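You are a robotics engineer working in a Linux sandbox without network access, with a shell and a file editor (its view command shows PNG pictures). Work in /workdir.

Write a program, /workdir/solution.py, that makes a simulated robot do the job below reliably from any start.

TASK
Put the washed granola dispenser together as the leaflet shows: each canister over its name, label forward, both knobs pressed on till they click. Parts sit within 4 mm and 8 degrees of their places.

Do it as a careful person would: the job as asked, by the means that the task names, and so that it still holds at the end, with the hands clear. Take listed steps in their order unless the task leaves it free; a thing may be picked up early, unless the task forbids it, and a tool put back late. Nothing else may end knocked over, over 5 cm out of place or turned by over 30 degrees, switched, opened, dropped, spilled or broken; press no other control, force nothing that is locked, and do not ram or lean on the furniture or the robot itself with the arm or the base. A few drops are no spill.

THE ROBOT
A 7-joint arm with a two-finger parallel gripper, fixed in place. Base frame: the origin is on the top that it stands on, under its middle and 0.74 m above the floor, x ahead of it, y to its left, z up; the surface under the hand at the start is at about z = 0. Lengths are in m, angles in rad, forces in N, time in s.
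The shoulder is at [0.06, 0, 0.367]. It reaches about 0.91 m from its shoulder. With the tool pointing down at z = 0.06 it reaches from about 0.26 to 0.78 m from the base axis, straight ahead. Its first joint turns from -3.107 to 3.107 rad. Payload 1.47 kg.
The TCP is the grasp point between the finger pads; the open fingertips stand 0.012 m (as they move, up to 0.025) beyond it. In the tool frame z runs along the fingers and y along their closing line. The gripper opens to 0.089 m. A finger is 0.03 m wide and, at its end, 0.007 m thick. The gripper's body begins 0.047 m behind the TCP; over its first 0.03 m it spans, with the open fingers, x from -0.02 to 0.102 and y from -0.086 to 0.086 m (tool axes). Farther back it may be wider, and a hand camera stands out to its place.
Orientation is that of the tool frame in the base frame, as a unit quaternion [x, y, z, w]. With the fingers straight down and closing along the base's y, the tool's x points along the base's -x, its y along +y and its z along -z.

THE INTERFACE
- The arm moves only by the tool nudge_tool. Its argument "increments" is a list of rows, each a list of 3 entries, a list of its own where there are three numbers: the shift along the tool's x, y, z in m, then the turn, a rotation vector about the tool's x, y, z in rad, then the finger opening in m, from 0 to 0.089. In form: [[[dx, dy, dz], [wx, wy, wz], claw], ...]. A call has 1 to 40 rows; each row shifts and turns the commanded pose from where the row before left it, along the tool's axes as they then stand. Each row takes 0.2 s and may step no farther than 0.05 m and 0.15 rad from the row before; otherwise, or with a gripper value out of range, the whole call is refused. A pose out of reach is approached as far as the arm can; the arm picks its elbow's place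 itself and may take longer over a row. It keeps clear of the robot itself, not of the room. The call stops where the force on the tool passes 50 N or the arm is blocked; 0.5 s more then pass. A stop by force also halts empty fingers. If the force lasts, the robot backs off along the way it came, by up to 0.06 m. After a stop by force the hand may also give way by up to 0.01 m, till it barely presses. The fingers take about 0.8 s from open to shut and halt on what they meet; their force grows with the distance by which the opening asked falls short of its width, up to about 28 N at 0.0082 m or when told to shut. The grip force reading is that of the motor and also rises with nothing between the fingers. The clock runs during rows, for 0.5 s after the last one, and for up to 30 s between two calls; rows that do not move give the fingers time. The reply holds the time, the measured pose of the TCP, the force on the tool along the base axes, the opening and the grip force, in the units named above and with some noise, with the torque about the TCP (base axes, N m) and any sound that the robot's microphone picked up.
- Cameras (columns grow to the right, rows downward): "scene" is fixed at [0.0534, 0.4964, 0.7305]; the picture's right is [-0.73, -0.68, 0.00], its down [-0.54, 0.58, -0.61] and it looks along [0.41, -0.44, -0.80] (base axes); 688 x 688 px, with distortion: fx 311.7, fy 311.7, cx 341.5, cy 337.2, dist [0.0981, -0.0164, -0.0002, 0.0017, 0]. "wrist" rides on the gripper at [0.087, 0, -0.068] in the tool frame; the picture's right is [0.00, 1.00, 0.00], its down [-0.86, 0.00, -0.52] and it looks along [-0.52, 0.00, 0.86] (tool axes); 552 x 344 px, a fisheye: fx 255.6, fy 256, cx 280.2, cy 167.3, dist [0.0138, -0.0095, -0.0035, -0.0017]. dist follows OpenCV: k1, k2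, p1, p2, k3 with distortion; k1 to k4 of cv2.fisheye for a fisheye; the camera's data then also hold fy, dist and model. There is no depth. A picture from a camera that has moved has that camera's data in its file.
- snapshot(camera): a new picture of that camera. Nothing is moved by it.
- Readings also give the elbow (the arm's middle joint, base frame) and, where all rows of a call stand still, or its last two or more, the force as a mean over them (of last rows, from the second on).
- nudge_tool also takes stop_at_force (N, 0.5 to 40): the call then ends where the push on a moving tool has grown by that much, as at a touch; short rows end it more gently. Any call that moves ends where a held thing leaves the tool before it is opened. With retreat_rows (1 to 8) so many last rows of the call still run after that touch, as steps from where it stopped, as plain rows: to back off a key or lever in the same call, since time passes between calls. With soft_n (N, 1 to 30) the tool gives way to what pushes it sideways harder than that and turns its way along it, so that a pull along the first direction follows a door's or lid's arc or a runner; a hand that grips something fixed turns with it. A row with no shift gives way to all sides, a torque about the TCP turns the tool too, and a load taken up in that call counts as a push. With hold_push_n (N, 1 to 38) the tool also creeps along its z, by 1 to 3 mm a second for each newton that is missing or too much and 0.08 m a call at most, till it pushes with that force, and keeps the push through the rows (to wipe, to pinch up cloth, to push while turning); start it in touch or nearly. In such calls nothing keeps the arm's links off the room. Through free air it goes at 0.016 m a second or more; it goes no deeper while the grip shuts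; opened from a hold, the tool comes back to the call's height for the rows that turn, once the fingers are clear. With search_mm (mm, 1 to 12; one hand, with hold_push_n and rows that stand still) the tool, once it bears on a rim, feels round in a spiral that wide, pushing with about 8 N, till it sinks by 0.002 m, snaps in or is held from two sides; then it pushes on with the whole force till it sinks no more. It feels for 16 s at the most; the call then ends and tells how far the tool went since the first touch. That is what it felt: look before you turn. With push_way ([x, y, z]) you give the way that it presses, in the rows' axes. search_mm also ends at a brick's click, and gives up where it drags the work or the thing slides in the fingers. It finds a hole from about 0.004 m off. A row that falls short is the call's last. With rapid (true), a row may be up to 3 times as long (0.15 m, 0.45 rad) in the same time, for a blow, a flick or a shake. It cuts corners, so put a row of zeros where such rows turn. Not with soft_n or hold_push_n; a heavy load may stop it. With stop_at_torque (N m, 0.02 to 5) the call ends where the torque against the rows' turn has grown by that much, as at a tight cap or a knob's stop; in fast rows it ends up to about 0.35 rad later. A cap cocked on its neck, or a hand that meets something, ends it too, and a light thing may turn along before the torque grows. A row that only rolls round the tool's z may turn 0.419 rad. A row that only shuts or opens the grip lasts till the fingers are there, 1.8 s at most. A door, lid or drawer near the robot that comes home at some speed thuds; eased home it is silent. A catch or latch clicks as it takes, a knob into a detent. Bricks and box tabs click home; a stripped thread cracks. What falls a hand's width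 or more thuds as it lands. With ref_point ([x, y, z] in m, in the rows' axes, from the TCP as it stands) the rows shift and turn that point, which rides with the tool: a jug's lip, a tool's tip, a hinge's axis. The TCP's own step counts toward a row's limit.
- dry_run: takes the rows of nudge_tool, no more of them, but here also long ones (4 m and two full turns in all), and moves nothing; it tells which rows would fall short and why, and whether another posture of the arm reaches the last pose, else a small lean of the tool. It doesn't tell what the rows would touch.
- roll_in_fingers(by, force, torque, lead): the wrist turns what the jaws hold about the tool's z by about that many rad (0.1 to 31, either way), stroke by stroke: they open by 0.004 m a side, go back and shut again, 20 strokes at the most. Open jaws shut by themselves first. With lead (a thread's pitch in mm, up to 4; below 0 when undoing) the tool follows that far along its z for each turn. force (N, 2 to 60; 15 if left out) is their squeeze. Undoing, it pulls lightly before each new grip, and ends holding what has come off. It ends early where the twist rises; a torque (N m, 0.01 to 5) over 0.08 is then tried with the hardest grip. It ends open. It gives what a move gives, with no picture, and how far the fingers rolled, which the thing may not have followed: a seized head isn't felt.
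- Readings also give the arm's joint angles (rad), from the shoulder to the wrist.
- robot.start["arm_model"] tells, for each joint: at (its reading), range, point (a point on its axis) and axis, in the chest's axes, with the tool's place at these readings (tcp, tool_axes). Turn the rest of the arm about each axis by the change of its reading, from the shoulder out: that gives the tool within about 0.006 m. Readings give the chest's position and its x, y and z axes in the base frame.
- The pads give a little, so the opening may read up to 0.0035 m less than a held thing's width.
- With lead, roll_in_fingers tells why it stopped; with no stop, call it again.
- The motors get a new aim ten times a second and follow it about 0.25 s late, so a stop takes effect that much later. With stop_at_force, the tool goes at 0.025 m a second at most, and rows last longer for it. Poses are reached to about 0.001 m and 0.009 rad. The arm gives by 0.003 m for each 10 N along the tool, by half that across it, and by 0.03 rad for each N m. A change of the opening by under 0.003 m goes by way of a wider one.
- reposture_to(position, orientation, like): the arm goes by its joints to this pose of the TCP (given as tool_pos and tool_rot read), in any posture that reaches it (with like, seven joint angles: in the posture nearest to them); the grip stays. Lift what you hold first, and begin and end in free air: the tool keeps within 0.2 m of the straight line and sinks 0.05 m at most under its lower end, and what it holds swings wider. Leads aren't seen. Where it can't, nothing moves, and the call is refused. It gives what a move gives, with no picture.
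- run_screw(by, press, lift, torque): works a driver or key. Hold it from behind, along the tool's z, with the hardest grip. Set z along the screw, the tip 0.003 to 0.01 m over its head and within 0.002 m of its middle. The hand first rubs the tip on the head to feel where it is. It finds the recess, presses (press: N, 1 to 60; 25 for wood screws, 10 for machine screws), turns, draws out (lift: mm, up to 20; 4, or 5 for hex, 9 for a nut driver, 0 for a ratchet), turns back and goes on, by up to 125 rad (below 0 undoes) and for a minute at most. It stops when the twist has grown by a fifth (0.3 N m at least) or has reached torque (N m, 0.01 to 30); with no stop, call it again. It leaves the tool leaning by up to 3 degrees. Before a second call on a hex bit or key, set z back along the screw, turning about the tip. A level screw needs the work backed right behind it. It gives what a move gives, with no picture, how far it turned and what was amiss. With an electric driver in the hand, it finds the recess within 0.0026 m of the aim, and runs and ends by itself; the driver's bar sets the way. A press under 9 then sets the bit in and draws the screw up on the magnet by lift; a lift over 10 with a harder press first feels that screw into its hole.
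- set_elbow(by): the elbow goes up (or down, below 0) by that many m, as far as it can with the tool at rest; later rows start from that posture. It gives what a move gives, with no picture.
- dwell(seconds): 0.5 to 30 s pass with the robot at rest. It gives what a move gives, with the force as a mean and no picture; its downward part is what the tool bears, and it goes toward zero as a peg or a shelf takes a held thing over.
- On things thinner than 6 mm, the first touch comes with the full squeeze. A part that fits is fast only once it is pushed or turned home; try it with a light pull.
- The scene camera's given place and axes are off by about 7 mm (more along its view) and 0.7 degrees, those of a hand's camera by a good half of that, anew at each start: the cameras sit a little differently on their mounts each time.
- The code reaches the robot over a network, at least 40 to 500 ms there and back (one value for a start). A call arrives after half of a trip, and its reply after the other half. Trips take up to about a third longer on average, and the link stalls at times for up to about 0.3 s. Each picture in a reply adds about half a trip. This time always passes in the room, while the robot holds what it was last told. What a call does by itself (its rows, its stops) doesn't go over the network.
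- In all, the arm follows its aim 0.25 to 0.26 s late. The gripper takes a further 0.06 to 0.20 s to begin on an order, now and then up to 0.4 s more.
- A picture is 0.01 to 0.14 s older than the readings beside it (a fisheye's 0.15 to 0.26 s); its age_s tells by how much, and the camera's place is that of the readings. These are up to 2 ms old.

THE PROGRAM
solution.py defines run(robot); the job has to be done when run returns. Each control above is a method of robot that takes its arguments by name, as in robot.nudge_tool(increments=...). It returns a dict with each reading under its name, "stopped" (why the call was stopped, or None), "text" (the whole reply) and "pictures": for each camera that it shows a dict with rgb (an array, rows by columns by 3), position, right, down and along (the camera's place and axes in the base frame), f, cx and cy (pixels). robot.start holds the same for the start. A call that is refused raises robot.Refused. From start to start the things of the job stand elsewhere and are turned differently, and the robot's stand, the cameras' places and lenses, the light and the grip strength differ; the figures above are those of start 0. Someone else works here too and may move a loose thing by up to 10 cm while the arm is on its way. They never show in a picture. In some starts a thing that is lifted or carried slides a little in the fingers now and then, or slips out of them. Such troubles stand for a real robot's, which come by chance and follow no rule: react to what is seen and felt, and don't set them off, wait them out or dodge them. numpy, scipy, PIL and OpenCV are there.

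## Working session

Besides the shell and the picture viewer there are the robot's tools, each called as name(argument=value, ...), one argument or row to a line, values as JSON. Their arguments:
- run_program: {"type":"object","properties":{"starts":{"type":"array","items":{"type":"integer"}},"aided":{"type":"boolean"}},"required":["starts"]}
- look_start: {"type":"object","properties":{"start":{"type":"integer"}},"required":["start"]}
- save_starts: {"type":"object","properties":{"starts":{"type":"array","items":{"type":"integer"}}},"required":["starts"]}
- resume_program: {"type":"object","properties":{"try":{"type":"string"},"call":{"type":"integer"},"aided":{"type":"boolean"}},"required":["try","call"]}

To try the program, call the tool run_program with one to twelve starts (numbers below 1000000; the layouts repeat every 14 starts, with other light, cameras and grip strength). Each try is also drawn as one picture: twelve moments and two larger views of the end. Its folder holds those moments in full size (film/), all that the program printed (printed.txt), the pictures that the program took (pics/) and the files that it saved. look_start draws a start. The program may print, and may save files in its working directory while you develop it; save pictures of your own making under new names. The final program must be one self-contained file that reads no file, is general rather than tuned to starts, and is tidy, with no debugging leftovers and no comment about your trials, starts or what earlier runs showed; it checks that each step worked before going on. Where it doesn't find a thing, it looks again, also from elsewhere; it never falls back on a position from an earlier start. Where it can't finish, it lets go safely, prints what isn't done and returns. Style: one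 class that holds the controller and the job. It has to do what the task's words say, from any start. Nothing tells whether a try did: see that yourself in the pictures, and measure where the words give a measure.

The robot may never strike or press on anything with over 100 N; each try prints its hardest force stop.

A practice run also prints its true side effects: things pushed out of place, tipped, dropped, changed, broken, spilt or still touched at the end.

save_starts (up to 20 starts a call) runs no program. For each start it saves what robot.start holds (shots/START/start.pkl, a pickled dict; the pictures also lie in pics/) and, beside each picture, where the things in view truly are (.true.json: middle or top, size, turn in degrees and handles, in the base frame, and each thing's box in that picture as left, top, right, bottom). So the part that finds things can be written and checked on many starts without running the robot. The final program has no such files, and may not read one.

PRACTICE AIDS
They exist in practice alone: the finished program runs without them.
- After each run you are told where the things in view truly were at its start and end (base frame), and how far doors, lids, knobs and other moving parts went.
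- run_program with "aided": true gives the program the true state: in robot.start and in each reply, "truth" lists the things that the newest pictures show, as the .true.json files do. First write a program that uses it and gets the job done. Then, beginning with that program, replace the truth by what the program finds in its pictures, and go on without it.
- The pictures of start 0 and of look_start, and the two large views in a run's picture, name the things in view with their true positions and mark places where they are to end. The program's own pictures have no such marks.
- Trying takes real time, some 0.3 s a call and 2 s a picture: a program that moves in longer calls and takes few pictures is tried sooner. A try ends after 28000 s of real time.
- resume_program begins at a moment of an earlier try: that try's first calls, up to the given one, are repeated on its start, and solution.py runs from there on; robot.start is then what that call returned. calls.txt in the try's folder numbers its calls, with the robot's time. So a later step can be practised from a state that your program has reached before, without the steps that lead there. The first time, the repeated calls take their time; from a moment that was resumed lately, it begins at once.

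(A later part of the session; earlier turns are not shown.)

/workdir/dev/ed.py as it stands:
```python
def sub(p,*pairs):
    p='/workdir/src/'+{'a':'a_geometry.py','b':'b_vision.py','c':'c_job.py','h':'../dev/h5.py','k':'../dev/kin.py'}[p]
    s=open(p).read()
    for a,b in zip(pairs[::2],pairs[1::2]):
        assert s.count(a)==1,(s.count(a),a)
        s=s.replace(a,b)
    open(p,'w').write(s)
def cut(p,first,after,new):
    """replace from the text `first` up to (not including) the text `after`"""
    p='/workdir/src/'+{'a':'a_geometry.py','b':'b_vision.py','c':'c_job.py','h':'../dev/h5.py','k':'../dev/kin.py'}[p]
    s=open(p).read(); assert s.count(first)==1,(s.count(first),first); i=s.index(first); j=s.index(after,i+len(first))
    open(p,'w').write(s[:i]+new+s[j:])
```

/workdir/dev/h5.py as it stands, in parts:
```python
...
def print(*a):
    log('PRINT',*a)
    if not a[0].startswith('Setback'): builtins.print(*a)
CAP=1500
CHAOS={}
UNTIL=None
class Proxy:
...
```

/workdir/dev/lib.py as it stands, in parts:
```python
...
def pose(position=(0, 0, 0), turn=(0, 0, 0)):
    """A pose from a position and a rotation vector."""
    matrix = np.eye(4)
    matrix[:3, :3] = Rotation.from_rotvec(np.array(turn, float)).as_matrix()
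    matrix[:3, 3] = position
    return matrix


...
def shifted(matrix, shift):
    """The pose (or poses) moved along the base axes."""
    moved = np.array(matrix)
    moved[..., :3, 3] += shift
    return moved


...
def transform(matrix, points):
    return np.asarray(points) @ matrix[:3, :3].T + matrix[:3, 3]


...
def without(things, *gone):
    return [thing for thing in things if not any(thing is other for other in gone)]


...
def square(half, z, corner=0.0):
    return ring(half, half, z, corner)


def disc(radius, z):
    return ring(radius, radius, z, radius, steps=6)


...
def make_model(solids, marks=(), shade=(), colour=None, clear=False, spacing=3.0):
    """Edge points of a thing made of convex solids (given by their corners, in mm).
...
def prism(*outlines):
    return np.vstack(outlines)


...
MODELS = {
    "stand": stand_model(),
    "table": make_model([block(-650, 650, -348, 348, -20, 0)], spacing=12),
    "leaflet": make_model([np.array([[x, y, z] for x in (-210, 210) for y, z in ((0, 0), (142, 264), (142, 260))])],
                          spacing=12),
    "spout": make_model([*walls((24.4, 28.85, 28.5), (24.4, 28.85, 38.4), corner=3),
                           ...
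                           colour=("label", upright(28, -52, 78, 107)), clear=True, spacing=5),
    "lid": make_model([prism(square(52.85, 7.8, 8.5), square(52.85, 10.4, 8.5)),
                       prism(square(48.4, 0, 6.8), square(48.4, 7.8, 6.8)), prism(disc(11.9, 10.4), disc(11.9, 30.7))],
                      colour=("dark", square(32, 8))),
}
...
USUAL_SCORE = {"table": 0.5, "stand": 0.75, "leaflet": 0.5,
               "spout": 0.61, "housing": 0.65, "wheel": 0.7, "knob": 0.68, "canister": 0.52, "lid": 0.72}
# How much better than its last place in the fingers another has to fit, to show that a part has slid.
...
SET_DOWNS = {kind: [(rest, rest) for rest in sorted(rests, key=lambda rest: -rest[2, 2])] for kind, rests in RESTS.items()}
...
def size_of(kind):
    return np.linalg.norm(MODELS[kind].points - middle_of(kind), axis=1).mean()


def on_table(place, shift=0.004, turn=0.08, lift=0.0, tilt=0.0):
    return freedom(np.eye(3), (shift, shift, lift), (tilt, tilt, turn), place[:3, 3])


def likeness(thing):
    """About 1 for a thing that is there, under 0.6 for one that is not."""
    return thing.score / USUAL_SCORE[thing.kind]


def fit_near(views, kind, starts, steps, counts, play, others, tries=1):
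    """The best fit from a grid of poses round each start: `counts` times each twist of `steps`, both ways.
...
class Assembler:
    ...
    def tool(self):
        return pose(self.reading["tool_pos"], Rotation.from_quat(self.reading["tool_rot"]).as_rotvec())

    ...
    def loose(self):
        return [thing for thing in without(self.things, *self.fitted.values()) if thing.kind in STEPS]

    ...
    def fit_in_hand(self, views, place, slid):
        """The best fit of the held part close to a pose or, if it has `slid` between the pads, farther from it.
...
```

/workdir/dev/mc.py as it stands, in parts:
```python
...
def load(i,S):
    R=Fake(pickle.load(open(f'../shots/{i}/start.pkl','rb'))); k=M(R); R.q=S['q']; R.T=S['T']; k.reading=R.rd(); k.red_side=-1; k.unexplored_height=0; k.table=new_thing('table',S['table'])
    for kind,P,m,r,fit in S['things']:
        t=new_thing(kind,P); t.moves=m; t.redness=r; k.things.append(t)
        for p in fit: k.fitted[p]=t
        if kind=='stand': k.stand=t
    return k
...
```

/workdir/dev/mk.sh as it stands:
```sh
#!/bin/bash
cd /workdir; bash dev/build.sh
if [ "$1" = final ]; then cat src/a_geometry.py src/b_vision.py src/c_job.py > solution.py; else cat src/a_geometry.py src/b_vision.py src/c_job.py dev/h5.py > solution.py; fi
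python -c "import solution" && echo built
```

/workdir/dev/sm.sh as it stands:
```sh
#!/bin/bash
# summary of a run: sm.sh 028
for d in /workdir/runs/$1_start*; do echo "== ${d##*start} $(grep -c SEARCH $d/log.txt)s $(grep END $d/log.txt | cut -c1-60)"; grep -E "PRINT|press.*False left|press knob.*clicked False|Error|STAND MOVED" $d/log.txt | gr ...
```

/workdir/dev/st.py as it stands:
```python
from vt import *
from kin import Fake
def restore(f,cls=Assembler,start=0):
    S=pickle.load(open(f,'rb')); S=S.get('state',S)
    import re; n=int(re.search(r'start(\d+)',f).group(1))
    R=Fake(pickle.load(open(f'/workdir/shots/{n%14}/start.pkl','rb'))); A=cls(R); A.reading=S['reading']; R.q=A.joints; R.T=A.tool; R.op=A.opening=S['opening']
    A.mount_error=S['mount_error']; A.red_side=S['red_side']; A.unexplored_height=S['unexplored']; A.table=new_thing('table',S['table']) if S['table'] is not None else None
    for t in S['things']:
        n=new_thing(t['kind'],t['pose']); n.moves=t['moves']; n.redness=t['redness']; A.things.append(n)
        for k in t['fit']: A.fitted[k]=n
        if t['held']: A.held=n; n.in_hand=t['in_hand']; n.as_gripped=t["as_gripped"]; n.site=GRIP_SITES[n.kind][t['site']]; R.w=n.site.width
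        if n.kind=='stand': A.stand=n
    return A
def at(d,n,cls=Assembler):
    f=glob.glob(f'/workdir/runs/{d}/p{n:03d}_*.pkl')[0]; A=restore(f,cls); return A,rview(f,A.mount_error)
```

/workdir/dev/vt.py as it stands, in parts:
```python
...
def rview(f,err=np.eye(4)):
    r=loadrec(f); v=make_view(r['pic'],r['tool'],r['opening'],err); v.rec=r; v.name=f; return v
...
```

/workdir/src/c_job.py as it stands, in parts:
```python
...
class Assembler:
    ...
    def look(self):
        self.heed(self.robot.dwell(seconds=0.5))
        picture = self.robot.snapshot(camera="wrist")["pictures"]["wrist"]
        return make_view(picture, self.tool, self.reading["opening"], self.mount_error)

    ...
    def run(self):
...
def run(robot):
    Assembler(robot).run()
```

View /workdir/v/a.png

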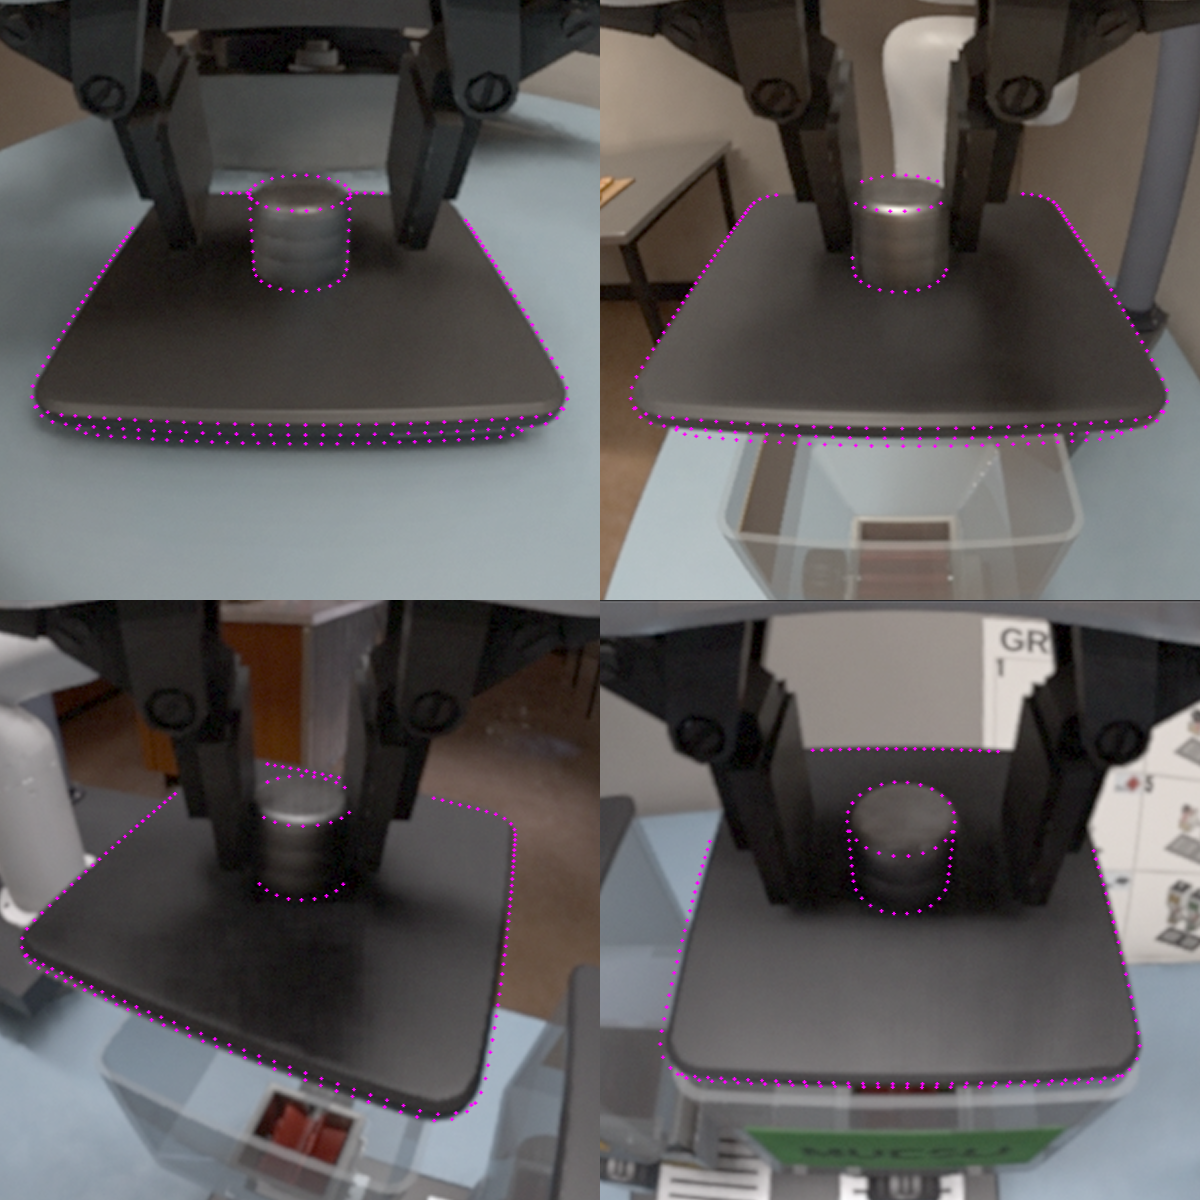

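```bash
cd /workdir/dev; cat > l2.py <<'EOF'
from st import *
import lib
data=[]
for d in sorted(glob.glob('../runs/02[1678]_start*')):
    prev=None
    for f in sorted(glob.glob(d+'/p*.pkl')):
        if not any(k in f for k in('insert','follow')): continue
        r=pickle.load(open(f,'rb')); T=[t for t in r['truth'] if t['name']=='canister lid' and np.linalg.norm(t['centre']-r['tool'][:3,3])<0.2]
        if not T: prev=None; continue
        t=min(T,key=lambda t:np.linalg.norm(t['centre']-r['tool'][:3,3])); h=[x for x in r['state']['things'] if x['held']]
        if h and h[0]['kind']=='lid' and prev!='hand': data.append(('hand',f,t)); prev='hand'
        elif not h and np.linalg.norm(t['centre']-r['tool'][:3,3])<0.03 and t['tilt']==0: data.append(('near',f,t)); prev=None
print(len(data))
data=[(k,restore(f),f,t) for k,f,t in data]; data=[(k,A,rview(f,A.mount_error),t) for k,A,f,t in data]
def model(levels,marks=(),plug=(48.4,0,7.8),top=30.7):
    z=levels[-1][1]
    return make_model([prism(*[square(h,z,max(8.5-(52.85-h),1)) for h,z in levels]),prism(square(plug[0],plug[1],6.8),square(plug[0],levels[0][1],6.8)),prism(disc(11.9,z),disc(11.9,top))],marks,colour=('dark',square(32,8)))
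V=eval(sys.argv[1])
for name,args in V.items():
    lib.MODELS['lid']=model(*args); E={'hand':[],'near':[],'steady':[]}; L=[]
    for k,A,v,t in data:
        if k=='hand':
            P=v.tool@A.held.in_hand; P=shifted(P,t['centre']-transform(P,(0,0,0.0155))); f=A.fit_in_hand([v],P,True); L.append(likeness(f))
        else:
            th=min(A.loose(),key=lambda x:np.linalg.norm((x.pose-v.tool)[:3,3])); P=shifted(th.pose,(t['centre']-th.pose[:3,3])*(1,1,0))
            f=fit_near([v],'lid',[P],on_table(P,0.001,0.001/size_of('lid'),lift=0.0007),(3,3,1,0,0,2),on_table(P,0.002,0.05,lift=0.001),without(A.things,th))
        E[k].append(1000*(transform(f.pose,(0,0,0.0155))-t['centre'])@v.tool[:3,:3])
    print(name,'like %.2f min %.2f'%(np.mean(L),np.min(L)),*['| %s mean %s sd %s >2: %d/%d'%(k,np.mean(e,0).round(1),np.std(e,0).round(1),(np.abs(np.array(e))[:,0]>2).sum(),len(e)) for k,e in E.items() if e],flush=True)
EOF
(./py l2.py "dict(A=[[(52.85,7.8),(52.85,10.4)]],B=[[(52.85,7.6),(52.85,9.8),(51.05,11.6)]],C=[[(52.85,7.6),(52.85,9.4),(51.05,11.2)]])" > l2.out &); ./py l2.py "dict(D=[[(52.85,7.6),(52.85,9.6),(52.55,10.4),(52.1,11),(51.5,11.4),(50.7,11.6)]],E=[[(52.6,7.2),(52.6,9.8),(50.8,11.6)]],F=[[(53,7.6),(53,9.6),(50.8,11.2)]])"; sleep 15; cat l2.out
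```

```text
108
D like 0.98 min 0.59 | hand mean [-0.1  0.  -0.3] sd [1.5 0.4 1.7] >2: 3/44 | near mean [-0.2 -0.   0.2] sd [0.8 0.5 0.6] >2: 2/64
E like 0.93 min 0.50 | hand mean [ 0.2  0.1 -0.8] sd [0.8 0.4 0.7] >2: 1/44 | near mean [ 0.1 -0.  -0.3] sd [0.8 0.6 0.6] >2: 2/64
F like 0.93 min 0.52 | hand mean [-0.2  0.  -0.5] sd [0.8 0.4 0.6] >2: 2/44 | near mean [-0.2 -0.  -0.1] sd [0.8 0.5 0.4] >2: 2/64
108
A like 0.94 min 0.53 | hand mean [-0.4  0.   0.3] sd [1.5 0.4 1. ] >2: 4/44 | near mean [-0.5  0.   0.4] sd [1.  0.6 0.6] >2: 9/64
B like 0.92 min 0.52 | hand mean [ 0.   0.  -0.3] sd [1.1 0.4 0.8] >2: 2/44 | near mean [-0.2 -0.   0. ] sd [0.8 0.5 0.5] >2: 3/64
C like 0.91 min 0.51 | hand mean [ 0.1  0.  -0.8] sd [1.2 0.4 0.7] >2: 2/44 | near mean [-0.1 -0.1 -0.4] sd [0.8 0.5 0.5] >2: 3/64
```

```bash
cd /workdir/dev; (./py l2.py "dict(G=[[(52.8,7.4),(52.8,9.8),(50.8,11.7)]],H=[[(52.8,7.4),(52.8,10.1),(50.6,11.9)]],I=[[(52.8,7.4),(52.8,9.8),(50.4,11.7)]])" > l2.out &); ./py l2.py "dict(J=[[(52.8,7.4),(52.8,9.8),(50.8,11.7)],(),(47.4,0,7.8)],K=[[(52.8,7.4),(52.8,9.8),(50.8,11.7)],(),(48.4,1,7.8)],L=[[(52.8,8),(52.8,10.2),(50.8,12)],(),(48.4,0.6,7.8),31])"; sleep 10; cat l2.out
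```

```text
108
J like 0.94 min 0.50 | hand mean [ 0.1  0.1 -0.5] sd [0.6 0.4 0.6] >2: 0/44 | near mean [-0.1 -0.1 -0. ] sd [0.7 0.5 0.5] >2: 1/64
K like 0.94 min 0.50 | hand mean [ 0.1  0.1 -0.5] sd [0.6 0.4 0.6] >2: 0/44 | near mean [-0.1 -0.1 -0. ] sd [0.8 0.5 0.5] >2: 2/64
L like 0.94 min 0.50 | hand mean [ 0.2  0.  -0.2] sd [0.6 0.4 0.6] >2: 0/44 | near mean [ 0.  -0.   0.2] sd [0.9 0.5 0.5] >2: 3/64
108
G like 0.93 min 0.50 | hand mean [ 0.3  0.1 -0.5] sd [1.1 0.4 0.6] >2: 1/44 | near mean [-0.  -0.  -0.1] sd [0.8 0.6 0.5] >2: 2/64
H like 0.93 min 0.51 | hand mean [ 0.2  0.  -0.3] sd [0.7 0.4 0.8] >2: 1/44 | near mean [ 0. -0.  0.] sd [0.9 0.5 0.5] >2: 3/64
I like 0.91 min 0.53 | hand mean [ 0.4  0.1 -0.7] sd [1.1 0.4 0.7] >2: 1/44 | near mean [ 0.2 -0.1 -0.3] sd [0.9 0.5 0.5] >2: 3/64
```

```bash
cd /workdir/dev; cat > e35.py <<'EOF'
from ed import *
sub('b','''    "lid": make_model([prism(square(52.85, 7.8, 8.5), square(52.85, 10.4, 8.5)),
                       prism(square(48.4, 0, 6.8), square(48.4, 7.8, 6.8)), prism(disc(11.9, 10.4), disc(11.9, 30.7))],
''','''    "lid": make_model([prism(square(52.8, 7.5, 8.5), square(52.8, 9.9, 8.5), square(50.8, 11.8, 6.5)),
                       prism(square(47.4, 0, 6.8), square(47.4, 7.5, 6.8)), prism(disc(11.9, 11.8), disc(11.9, 30.7))],
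''','"lid": 0.72}','"lid": 0.7}')
sub('h','CHAOS={}','CHAOS=dict(spout=.7,most=3)','UNTIL=None','UNTIL="wheel"')
EOF
./py e35.py; cd ..; bash dev/mk.sh
```

```text
built
```

run_program(
  starts=[78,79,80,81,82,83],
  aided=true,
)

```text
start 78: the program ran to its end; ended at 678 s after 436 calls; force stops 0; side effects: none; picture: runs/029_start78/film.png
truly, at the start (base frame, m): black spout middle [0.23, -0.192, 0.019], turned -39.0 degrees; wheel housing middle [0.189, -0.059, 0.025], turned -45.0 degrees; paddle wheel middle [0.1, -0.18, 0.02], turned -55.0 degrees; granola canister middle [0.526, -0.003, 0.068], turned -67.0 degrees; canister lid middle [0.206, 0.091, 0.016], turned -106.0 degrees; black spout middle [0.358, -0.337, 0.019], turned 29.0 degrees; wheel housing middle [0.556, -0.371, 0.025], turned -6.0 degrees; paddle wheel middle [0.394, -0.456, 0.02], turned -56.0 degrees; muesli canister middle [0.75, -0.415, 0.068], turned -9.0 degrees; canister lid middle [0.658, -0.551, 0.016], turned -74.0 degrees; ribbed knob middle [0.153, -0.226, 0.011], turned -175.0 degrees; ribbed knob middle [0.512, -0.517, 0.011], turned -175.0 degrees; dispenser stand middle [0.404, -0.161, 0.08], turned -45.0 degrees
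truly, at the end (base frame, m): black spout middle [0.454, -0.213, 0.106], turned 45.0 degrees; wheel housing middle [0.352, -0.112, 0.15], turned -45.0 degrees; paddle wheel middle [0.1, -0.18, 0.02], turned -55.0 degrees; granola canister middle [0.526, -0.003, 0.068], turned -67.0 degrees; canister lid middle [0.206, 0.091, 0.016], turned -106.0 degrees; black spout middle [0.352, -0.112, 0.106], turned -45.0 degrees; wheel housing middle [0.455, -0.213, 0.15], turned -45.0 degrees; paddle wheel middle [0.394, -0.456, 0.02], turned -56.0 degrees; muesli canister middle [0.75, -0.415, 0.068], turned -9.0 degrees; canister lid middle [0.659, -0.551, 0.016], turned -74.0 degrees; ribbed knob middle [0.153, -0.226, 0.011], turned -175.0 degrees; ribbed knob middle [0.507, -0.515, 0.011], turned 179.0 degrees; dispenser stand middle [0.404, -0.161, 0.08], turned -45.0 degrees
^^^^^^^^^^^^^^^^^^^^^
KeyError: 'until'

start 79: the program ran to its end; ended at 1239 s after 661 calls; force stops 0; side effects: none; picture: runs/029_start79/film.png
truly, at the start (base frame, m): black spout middle [0.364, 0.313, 0.019], turned 144.0 degrees; wheel housing middle [0.299, -0.012, 0.025], turned 78.0 degrees; paddle wheel middle [0.185, -0.038, 0.02], turned 15.0 degrees; granola canister middle [0.242, 0.271, 0.068], turned 1.0 degrees; canister lid middle [0.181, 0.116, 0.016], turned 82.0 degrees; black spout middle [0.591, -0.083, 0.019], turned 108.0 degrees; wheel housing middle [0.763, -0.076, 0.025], turned -142.0 degrees; paddle wheel middle [0.675, -0.002, 0.02], turned -2.0 degrees; muesli canister middle [0.679, 0.185, 0.068], turned 85.0 degrees; canister lid middle [0.878, 0.184, 0.016], turned 131.0 degrees; ribbed knob middle [0.415, -0.008, 0.011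], turned -150.0 degrees; ribbed knob middle [0.512, -0.063, 0.011], turned 26.0 degrees
truly, at the end (base frame, m): black spout middle [0.383, 0.109, 0.149], turned 52.0 degrees; wheel housing middle [0.299, -0.012, 0.025], turned 78.0 degrees; paddle wheel middle [0.185, -0.038, 0.02], turned 15.0 degrees; granola canister middle [0.242, 0.271, 0.068], turned 1.0 degrees; canister lid middle [0.181, 0.116, 0.016], turned 82.0 degrees; black spout middle [0.523, 0.12, 0.106], turned 0.0 degrees; wheel housing middle [0.763, -0.076, 0.025], turned -142.0 degrees; paddle wheel middle [0.675, -0.002, 0.02], turned -2.0 degrees; muesli canister middle [0.679, 0.185, 0.068], turned 85.0 degrees; canister lid middle [0.878, 0.184, 0.016], turned 131.0 degrees; ribbed knob middle [0.415, -0.008, 0.011], turned -150.0 degrees; ribbed knob middle [0.512, -0.063, 0.011], turned 26.0 degrees; dispenser stand middle [0.45, 0.121, 0.08], turned 0.0 degrees
Not done: left spout, left housing, right housing, left wheel, right wheel, left knob, right knob, left canister, right canister, left lid, right lid.

start 80: the program ran to its end; ended at 752 s after 519 calls; force stops 0; side effects: none; picture: runs/029_start80/film.png
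truly, at the start (base frame, m): black spout middle [0.556, -0.158, 0.019], turned -89.0 degrees; wheel housing middle [0.438, -0.06, 0.025], turned 86.0 degrees; paddle wheel middle [0.262, -0.091, 0.02], turned -7.0 degrees; granola canister middle [0.249, 0.138, 0.068], turned 30.0 degrees; canister lid middle [0.457, 0.254, 0.016], turned 60.0 degrees; black spout middle [0.435, -0.156, 0.019], turned 178.0 degrees; wheel housing middle [0.734, 0.035, 0.025], turned 64.0 degrees; paddle wheel middle [0.73, -0.102, 0.02], turned -17.0 degrees; muesli canister middle [0.735, 0.155, 0.068], turned 0.0 degrees; canister lid middle [0.876, -0.003, 0.016], turned 46.0 degrees; ribbed knob middle [0.331, -0.056, 0.011], turned 129.0 degrees; ribbed knob middle [0.839, -0.155, 0.011], turned -33.0 degrees; dispenser stand middle [0.5, 0.071, 0.08], turned 0.0 degrees
truly, at the end (base frame, m): black spout middle [0.572, 0.07, 0.106], turned 0.0 degrees; wheel housing middle [0.435, -0.062, 0.025], turned 90.0 degrees; paddle wheel middle [0.262, -0.091, 0.02], turned -7.0 degrees; granola canister middle [0.249, 0.138, 0.068], turned 30.0 degrees; canister lid middle [0.457, 0.254, 0.016], turned 60.0 degrees; black spout middle [0.507, 0.028, 0.031], turned -131.0 degrees; wheel housing middle [0.734, 0.035, 0.025], turned 64.0 degrees; paddle wheel middle [0.731, -0.102, 0.02], turned -16.0 degrees; muesli canister middle [0.735, 0.155, 0.068], turned 0.0 degrees; canister lid middle [0.876, -0.003, 0.016], turned 46.0 degrees; ribbed knob middle [0.331, -0.056, 0.011], turned 129.0 degrees; ribbed knob middle [0.839, -0.155, 0.011], turned -33.0 degrees; dispenser stand middle [0.5, 0.071, 0.08], turned 0.0 degrees
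Not done: left spout, left housing, right housing, left wheel, right wheel, left knob, right knob, left canister, right canister, left lid, right lid.

start 81: the program ran to its end; ended at 1384 s after 809 calls; force stops 0; side effects: disp spout0 on the floor; picture: runs/029_start81/film.png
truly, at the start (base frame, m): black spout middle [0.465, 0.03, 0.019], turned -138.0 degrees; wheel housing middle [0.163, 0.077, 0.025], turned 104.0 degrees; paddle wheel middle [0.195, -0.021, 0.02], turned -28.0 degrees; granola canister middle [0.184, 0.365, 0.068], turned 30.0 degrees; black spout middle [0.696, 0.022, 0.019], turned 96.0 degrees; wheel housing middle [0.466, 0.347, 0.025], turned -2.0 degrees; paddle wheel middle [0.593, -0.027, 0.02], turned -7.0 degrees; muesli canister middle [0.659, 0.153, 0.068], turned 169.0 degrees; canister lid middle [0.826, 0.081, 0.016], turned -76.0 degrees; ribbed knob middle [0.282, -0.018, 0.011], turned 99.0 degrees; ribbed knob middle [0.414, -0.054, 0.011], turned 35.0 degrees; dispenser stand middle [0.4, 0.172, 0.08], turned 0.0 degrees; leaflet middle [0.76, 0.4, 0.133], turned -6.0 degrees
truly, at the end (base frame, m): black spout middle [0.812, 0.307, -0.721], turned 1.0 degrees; wheel housing middle [0.328, 0.17, 0.14], turned 180.0 degrees; paddle wheel middle [0.195, -0.021, 0.02], turned -28.0 degrees; granola canister middle [0.184, 0.365, 0.068], turned 30.0 degrees; canister lid middle [0.02, 0.252, 0.016], turned 5.0 degrees; black spout middle [0.473, 0.169, 0.106], turned -180.0 degrees; wheel housing middle [0.472, 0.17, 0.15], turned 180.0 degrees; paddle wheel middle [0.593, -0.027, 0.02], turned -7.0 degrees; muesli canister middle [0.66, 0.157, 0.068], turned 172.0 degrees;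 canister lid middle [0.826, 0.081, 0.016], turned -76.0 degrees; ribbed knob middle [0.282, -0.018, 0.011], turned 99.0 degrees; ribbed knob middle [0.413, -0.054, 0.011], turned 34.0 degrees; dispenser stand middle [0.4, 0.172, 0.08], turned 0.0 degrees
Not done: left housing, left wheel, right wheel, left knob, right knob, left canister, right canister, left lid, right lid.

start 82: the program ran to its end; ended at 627 s after 341 calls; force stops 0; side effects: none; picture: runs/029_start82/film.png
truly, at the start (base frame, m): black spout middle [0.349, -0.036, 0.019], turned 27.0 degrees; wheel housing middle [0.178, 0.128, 0.025], turned 138.0 degrees; paddle wheel middle [0.224, -0.015, 0.02], turned -7.0 degrees; granola canister middle [0.304, 0.364, 0.068], turned -129.0 degrees; canister lid middle [0.129, 0.27, 0.016], turned 63.0 degrees; black spout middle [0.474, -0.031, 0.019], turned -9.0 degrees; wheel housing middle [0.813, 0.16, 0.025], turned 158.0 degrees; paddle wheel middle [0.641, 0.0, 0.02], turned -2.0 degrees; muesli canister middle [0.642, 0.177, 0.068], turned 158.0 degrees; canister lid middle [0.775, -0.014, 0.016], turned 17.0 degrees; ribbed knob middle [0.163, 0.048, 0.011], turned 93.0 degrees; ribbed knob middle [0.466, 0.046, 0.011], turned 130.0 degrees; dispenser stand middle [0.4, 0.171, 0.08], turned 0.0 degrees; leaflet middle [0.695, 0.411, 0.133], turned 1.0 degrees
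truly, at the end (base frame, m): black spout middle [0.472, 0.17, 0.106], turned 90.0 degrees; wheel housing middle [0.328, 0.17, 0.15], turned -179.0 degrees; paddle wheel middle [0.224, -0.015, 0.02], turned -7.0 degrees; granola canister middle [0.304, 0.364, 0.068], turned -129.0 degrees; canister lid middle [0.129, 0.27, 0.016], turned 63.0 degrees; black spout middle [0.328, 0.17, 0.106], turned 180.0 degrees; wheel housing middle [0.472, 0.17, 0.15], turned 0.0 degrees; paddle wheel middle [0.641, 0.0, 0.02], turned -2.0 degrees; muesli canister middle [0.642, 0.177, 0.068], turned 158.0 degrees; canister lid middle [0.775, -0.014, 0.016], turned 17.0 degrees; ribbed knob middle [0.163, 0.048, 0.011], turned 93.0 degrees; ribbed knob middle [0.471, 0.045, 0.011], turned 130.0 degrees; dispenser stand middle [0.4, 0.171, 0.08], turned 0.0 degrees
^^^^^^^^^^^^^^^^^^^^^
KeyError: 'until'

start 83: the program ran to its end; ended at 960 s after 457 calls; force stops 0; side effects: none; picture: runs/029_start83/film.png
truly, at the start (base frame, m): black spout middle [0.526, -0.074, 0.019], turned 125.0 degrees; wheel housing middle [0.367, -0.076, 0.025], turned -129.0 degrees; paddle wheel middle [0.267, -0.11, 0.02], turned -6.0 degrees; granola canister middle [0.25, 0.187, 0.068], turned -170.0 degrees; canister lid middle [0.226, 0.03, 0.016], turned 27.0 degrees; black spout middle [0.595, -0.169, 0.019], turned -154.0 degrees; wheel housing middle [0.575, 0.289, 0.025], turned 1.0 degrees; paddle wheel middle [0.738, -0.077, 0.02], turned -9.0 degrees; muesli canister middle [0.44, 0.29, 0.068], turned 178.0 degrees; canister lid middle [0.865, -0.048, 0.016], turned 169.0 degrees; ribbed knob middle [0.382, -0.168, 0.011], turned -20.0 degrees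; ribbed knob middle [0.615, -0.067, 0.011], turned -74.0 degrees; dispenser stand middle [0.5, 0.072, 0.08], turned 0.0 degrees
truly, at the end (base frame, m): black spout middle [0.572, 0.06, 0.138], turned 35.0 degrees; wheel housing middle [0.367, -0.076, 0.025], turned -129.0 degrees; paddle wheel middle [0.267, -0.11, 0.02], turned -6.0 degrees; granola canister middle [0.25, 0.187, 0.068], turned -170.0 degrees; canister lid middle [0.226, 0.03, 0.016], turned 27.0 degrees; black spout middle [0.566, 0.029, 0.035], turned -81.0 degrees; wheel housing middle [0.575, 0.289, 0.025], turned 1.0 degrees; paddle wheel middle [0.738, -0.077, 0.02], turned -9.0 degrees; muesli canister middle [0.44, 0.29, 0.068], turned 178.0 degrees; canister lid middle [0.865, -0.048, 0.016], turned 169.0 degrees; ribbed knob middle [0.382, -0.168, 0.011], turned -20.0 degrees; ribbed knob middle [0.615, -0.067, 0.011], turned -74.0 degrees; dispenser stand middle [0.5, 0.072, 0.08], turned 0.0 degrees
Not done: left spout, right spout, left housing, right housing, left wheel, right wheel, left knob, right knob, left canister, right canister, left lid, right lid.
```

```bash
cd /workdir; dev/sm.sh 029 | sed 's/PRINT //g; s/KeyError.*//'; grep -h " check spout" runs/029_*/log.txt | grep True | sed 's/.*tilt \([0-9/]*\).*/\1/' | tr '\n' ' '
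```

```text
== 78 4s END t 678.1 cpu 119.458 pics 90 calls 436
CHAOS spout 0.46 0.21|spout slipped.|CHAOS spout 0.28 0.21|spout slipped.|CHAOS spout 0.11 0.14|spout slipped.|    if s.open_places()[0][0]==UNTIL: raise 
== 79 8s END t 1239.2 cpu 508.365 pics 174 calls 661
spout moved.|CHAOS spout 0.94 0.22|spout slipped.|spout does not sit in its place.|CHAOS spout 0.51 0.25|spout slipped.|spout moved.|Setback: no spout is seen in its place.|spout is out of reach.|Setback: no spout is seen in its place.|spout is out of reach.|Setback: no spout is seen in its place.|Not done: left spout, left housing, right housing, left wheel, right wheel, left kno|
== 80 12s END t 751.9 cpu 173.883 pics 140 calls 519
spout moved.|CHAOS spout 0.73 0.21|spout slipped.|CHAOS spout 0.43 0.24|spout slipped.|spout is out of reach.|spout is out of reach.|spout is out of reach.|spout is out of reach.|spout is out of reach.|spout is out of reach.|spout is out of reach.|spout is out of reach.|spout is out of reach.|spout is out of reach.|Not done: left spout, left housing, right housing, left wheel, right wheel, left kno|
== 81 3s END t 1383.7 cpu 336.13 pics 173 calls 809
CHAOS spout 0.33 0.19|spout slipped.|spout slipped.|CHAOS spout 0.28 0.2|spout slipped.|housing does not sit in its place.|housing does not sit in its place.|housing does not sit in its place.|housing does not sit in its place.|housing does not sit in its place.|housing does not sit in its place.|housing does not sit in its place.|housing does not sit in its place.|housing does not sit in its place.|housing does not sit in its place.|housing does not sit in its place.|housing does not sit in its place.|Not done: left housing, left wheel, right wheel, left knob, right knob, left caniste|
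== 82 2s END t 626.6 cpu 93.256 pics 68 calls 341
CHAOS spout 0.09 0.16|spout slipped.|CHAOS spout 0.12 0.17|spout slipped.|    if s.open_places()[0][0]==UNTIL: raise 
== 83 5s END t 959.7 cpu 395.123 pics 125 calls 457
CHAOS spout 0.61 0.2|spout slipped.|CHAOS spout 0.63 0.23|spout slipped.|Setback: no spout is seen in its place.|Setback: no spout is seen in its place.|Setback: no spout is seen in its place.|Setback: no spout is seen in its place.|Not done: left spout, right spout, left housing, right housing, left wheel, right wh|
66/67 180/180 180/180 67/67 0/0 68/0 65/0 179/89 180/180 66/67 180/180 179/180 179/180 180/180 179/180 179/180 179/180 180/180 180/180 180/180 0/0 66/67 0/0 179/180 65/67 
```

```bash
cd /workdir; ls; ls dev; wc -l src/*.py; grep -n "CHAOS *=\|UNTIL *=\|CAP *=" dev/h5.py; cat dev/mk.sh
```

```text
dev
log.txt
pics
runs
shots
solution.py
src
src_old
src_v1
src_v2
src_v3
src_v4
src_v5
src_v6
start0
v
base.py
build.sh
cam.py
can_019_start34.pkl
can_019_start39.pkl
dims.json
dims.py
e1.py
e2.py
e3.py
e30.py
e31.py
e32.py
e33.py
e34.py
e35.py
e4.py
e5.py
e6.py
e7.py
ed.py
f.sh
first.pkl
fit.py
h1.py
h2.py
h3.py
h4.py
h5.py
he.pkl
he2.pkl
he4.npy
iv.py
k1.txt
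k2.txt
k3.py
k4.py
k5.py
k6.py
k7.py
k8.py
kin.out
kin.py
l1.py
l2.out
l2.py
lib.py
lib_old.py
m1.txt
m2.txt
mc.py
mc_0.pkl
mc_1.pkl
mc_10.pkl
mc_11.pkl
mc_12.pkl
mc_13.pkl
mc_2.pkl
mc_3.pkl
mc_4.pkl
mc_5.pkl
mc_6.pkl
mc_7.pkl
mc_8.pkl
mc_9.pkl
mk.sh
models.py
o0.txt
o1.txt
o2.txt
par4.pkl
pv.py
py
r1.py
s1.py
s2.py
s3.py
show.py
sm.py
sm.sh
st.py
sum.sh
t.py
t2.py
t3.py
t4.py
t5.py
t6.py
t7.py
t8.py
t9.py
truthlib.py
u1.py
u10.py
u2.pkl
u2.py
u3.py
u4.py
u5.py
u6.py
u7.py
u8.py
u9.py
v1.py
vt.py
w1.py
w2.py
w3.py
w4.py
w5.py
x1.py
x2.py
x3.py
x4.py
x5.py
x6.py
   424 src/a_geometry.py
   578 src/b_vision.py
   979 src/c_job.py
  1981 total
13:CAP=1500
14:CHAOS=dict(spout=.7,most=3)
15:UNTIL="wheel"
#!/bin/bash
cd /workdir; bash dev/build.sh
if [ "$1" = final ]; then cat src/a_geometry.py src/b_vision.py src/c_job.py > solution.py; else cat src/a_geometry.py src/b_vision.py src/c_job.py dev/h5.py > solution.py; fi
python -c "import solution" && echo built
```

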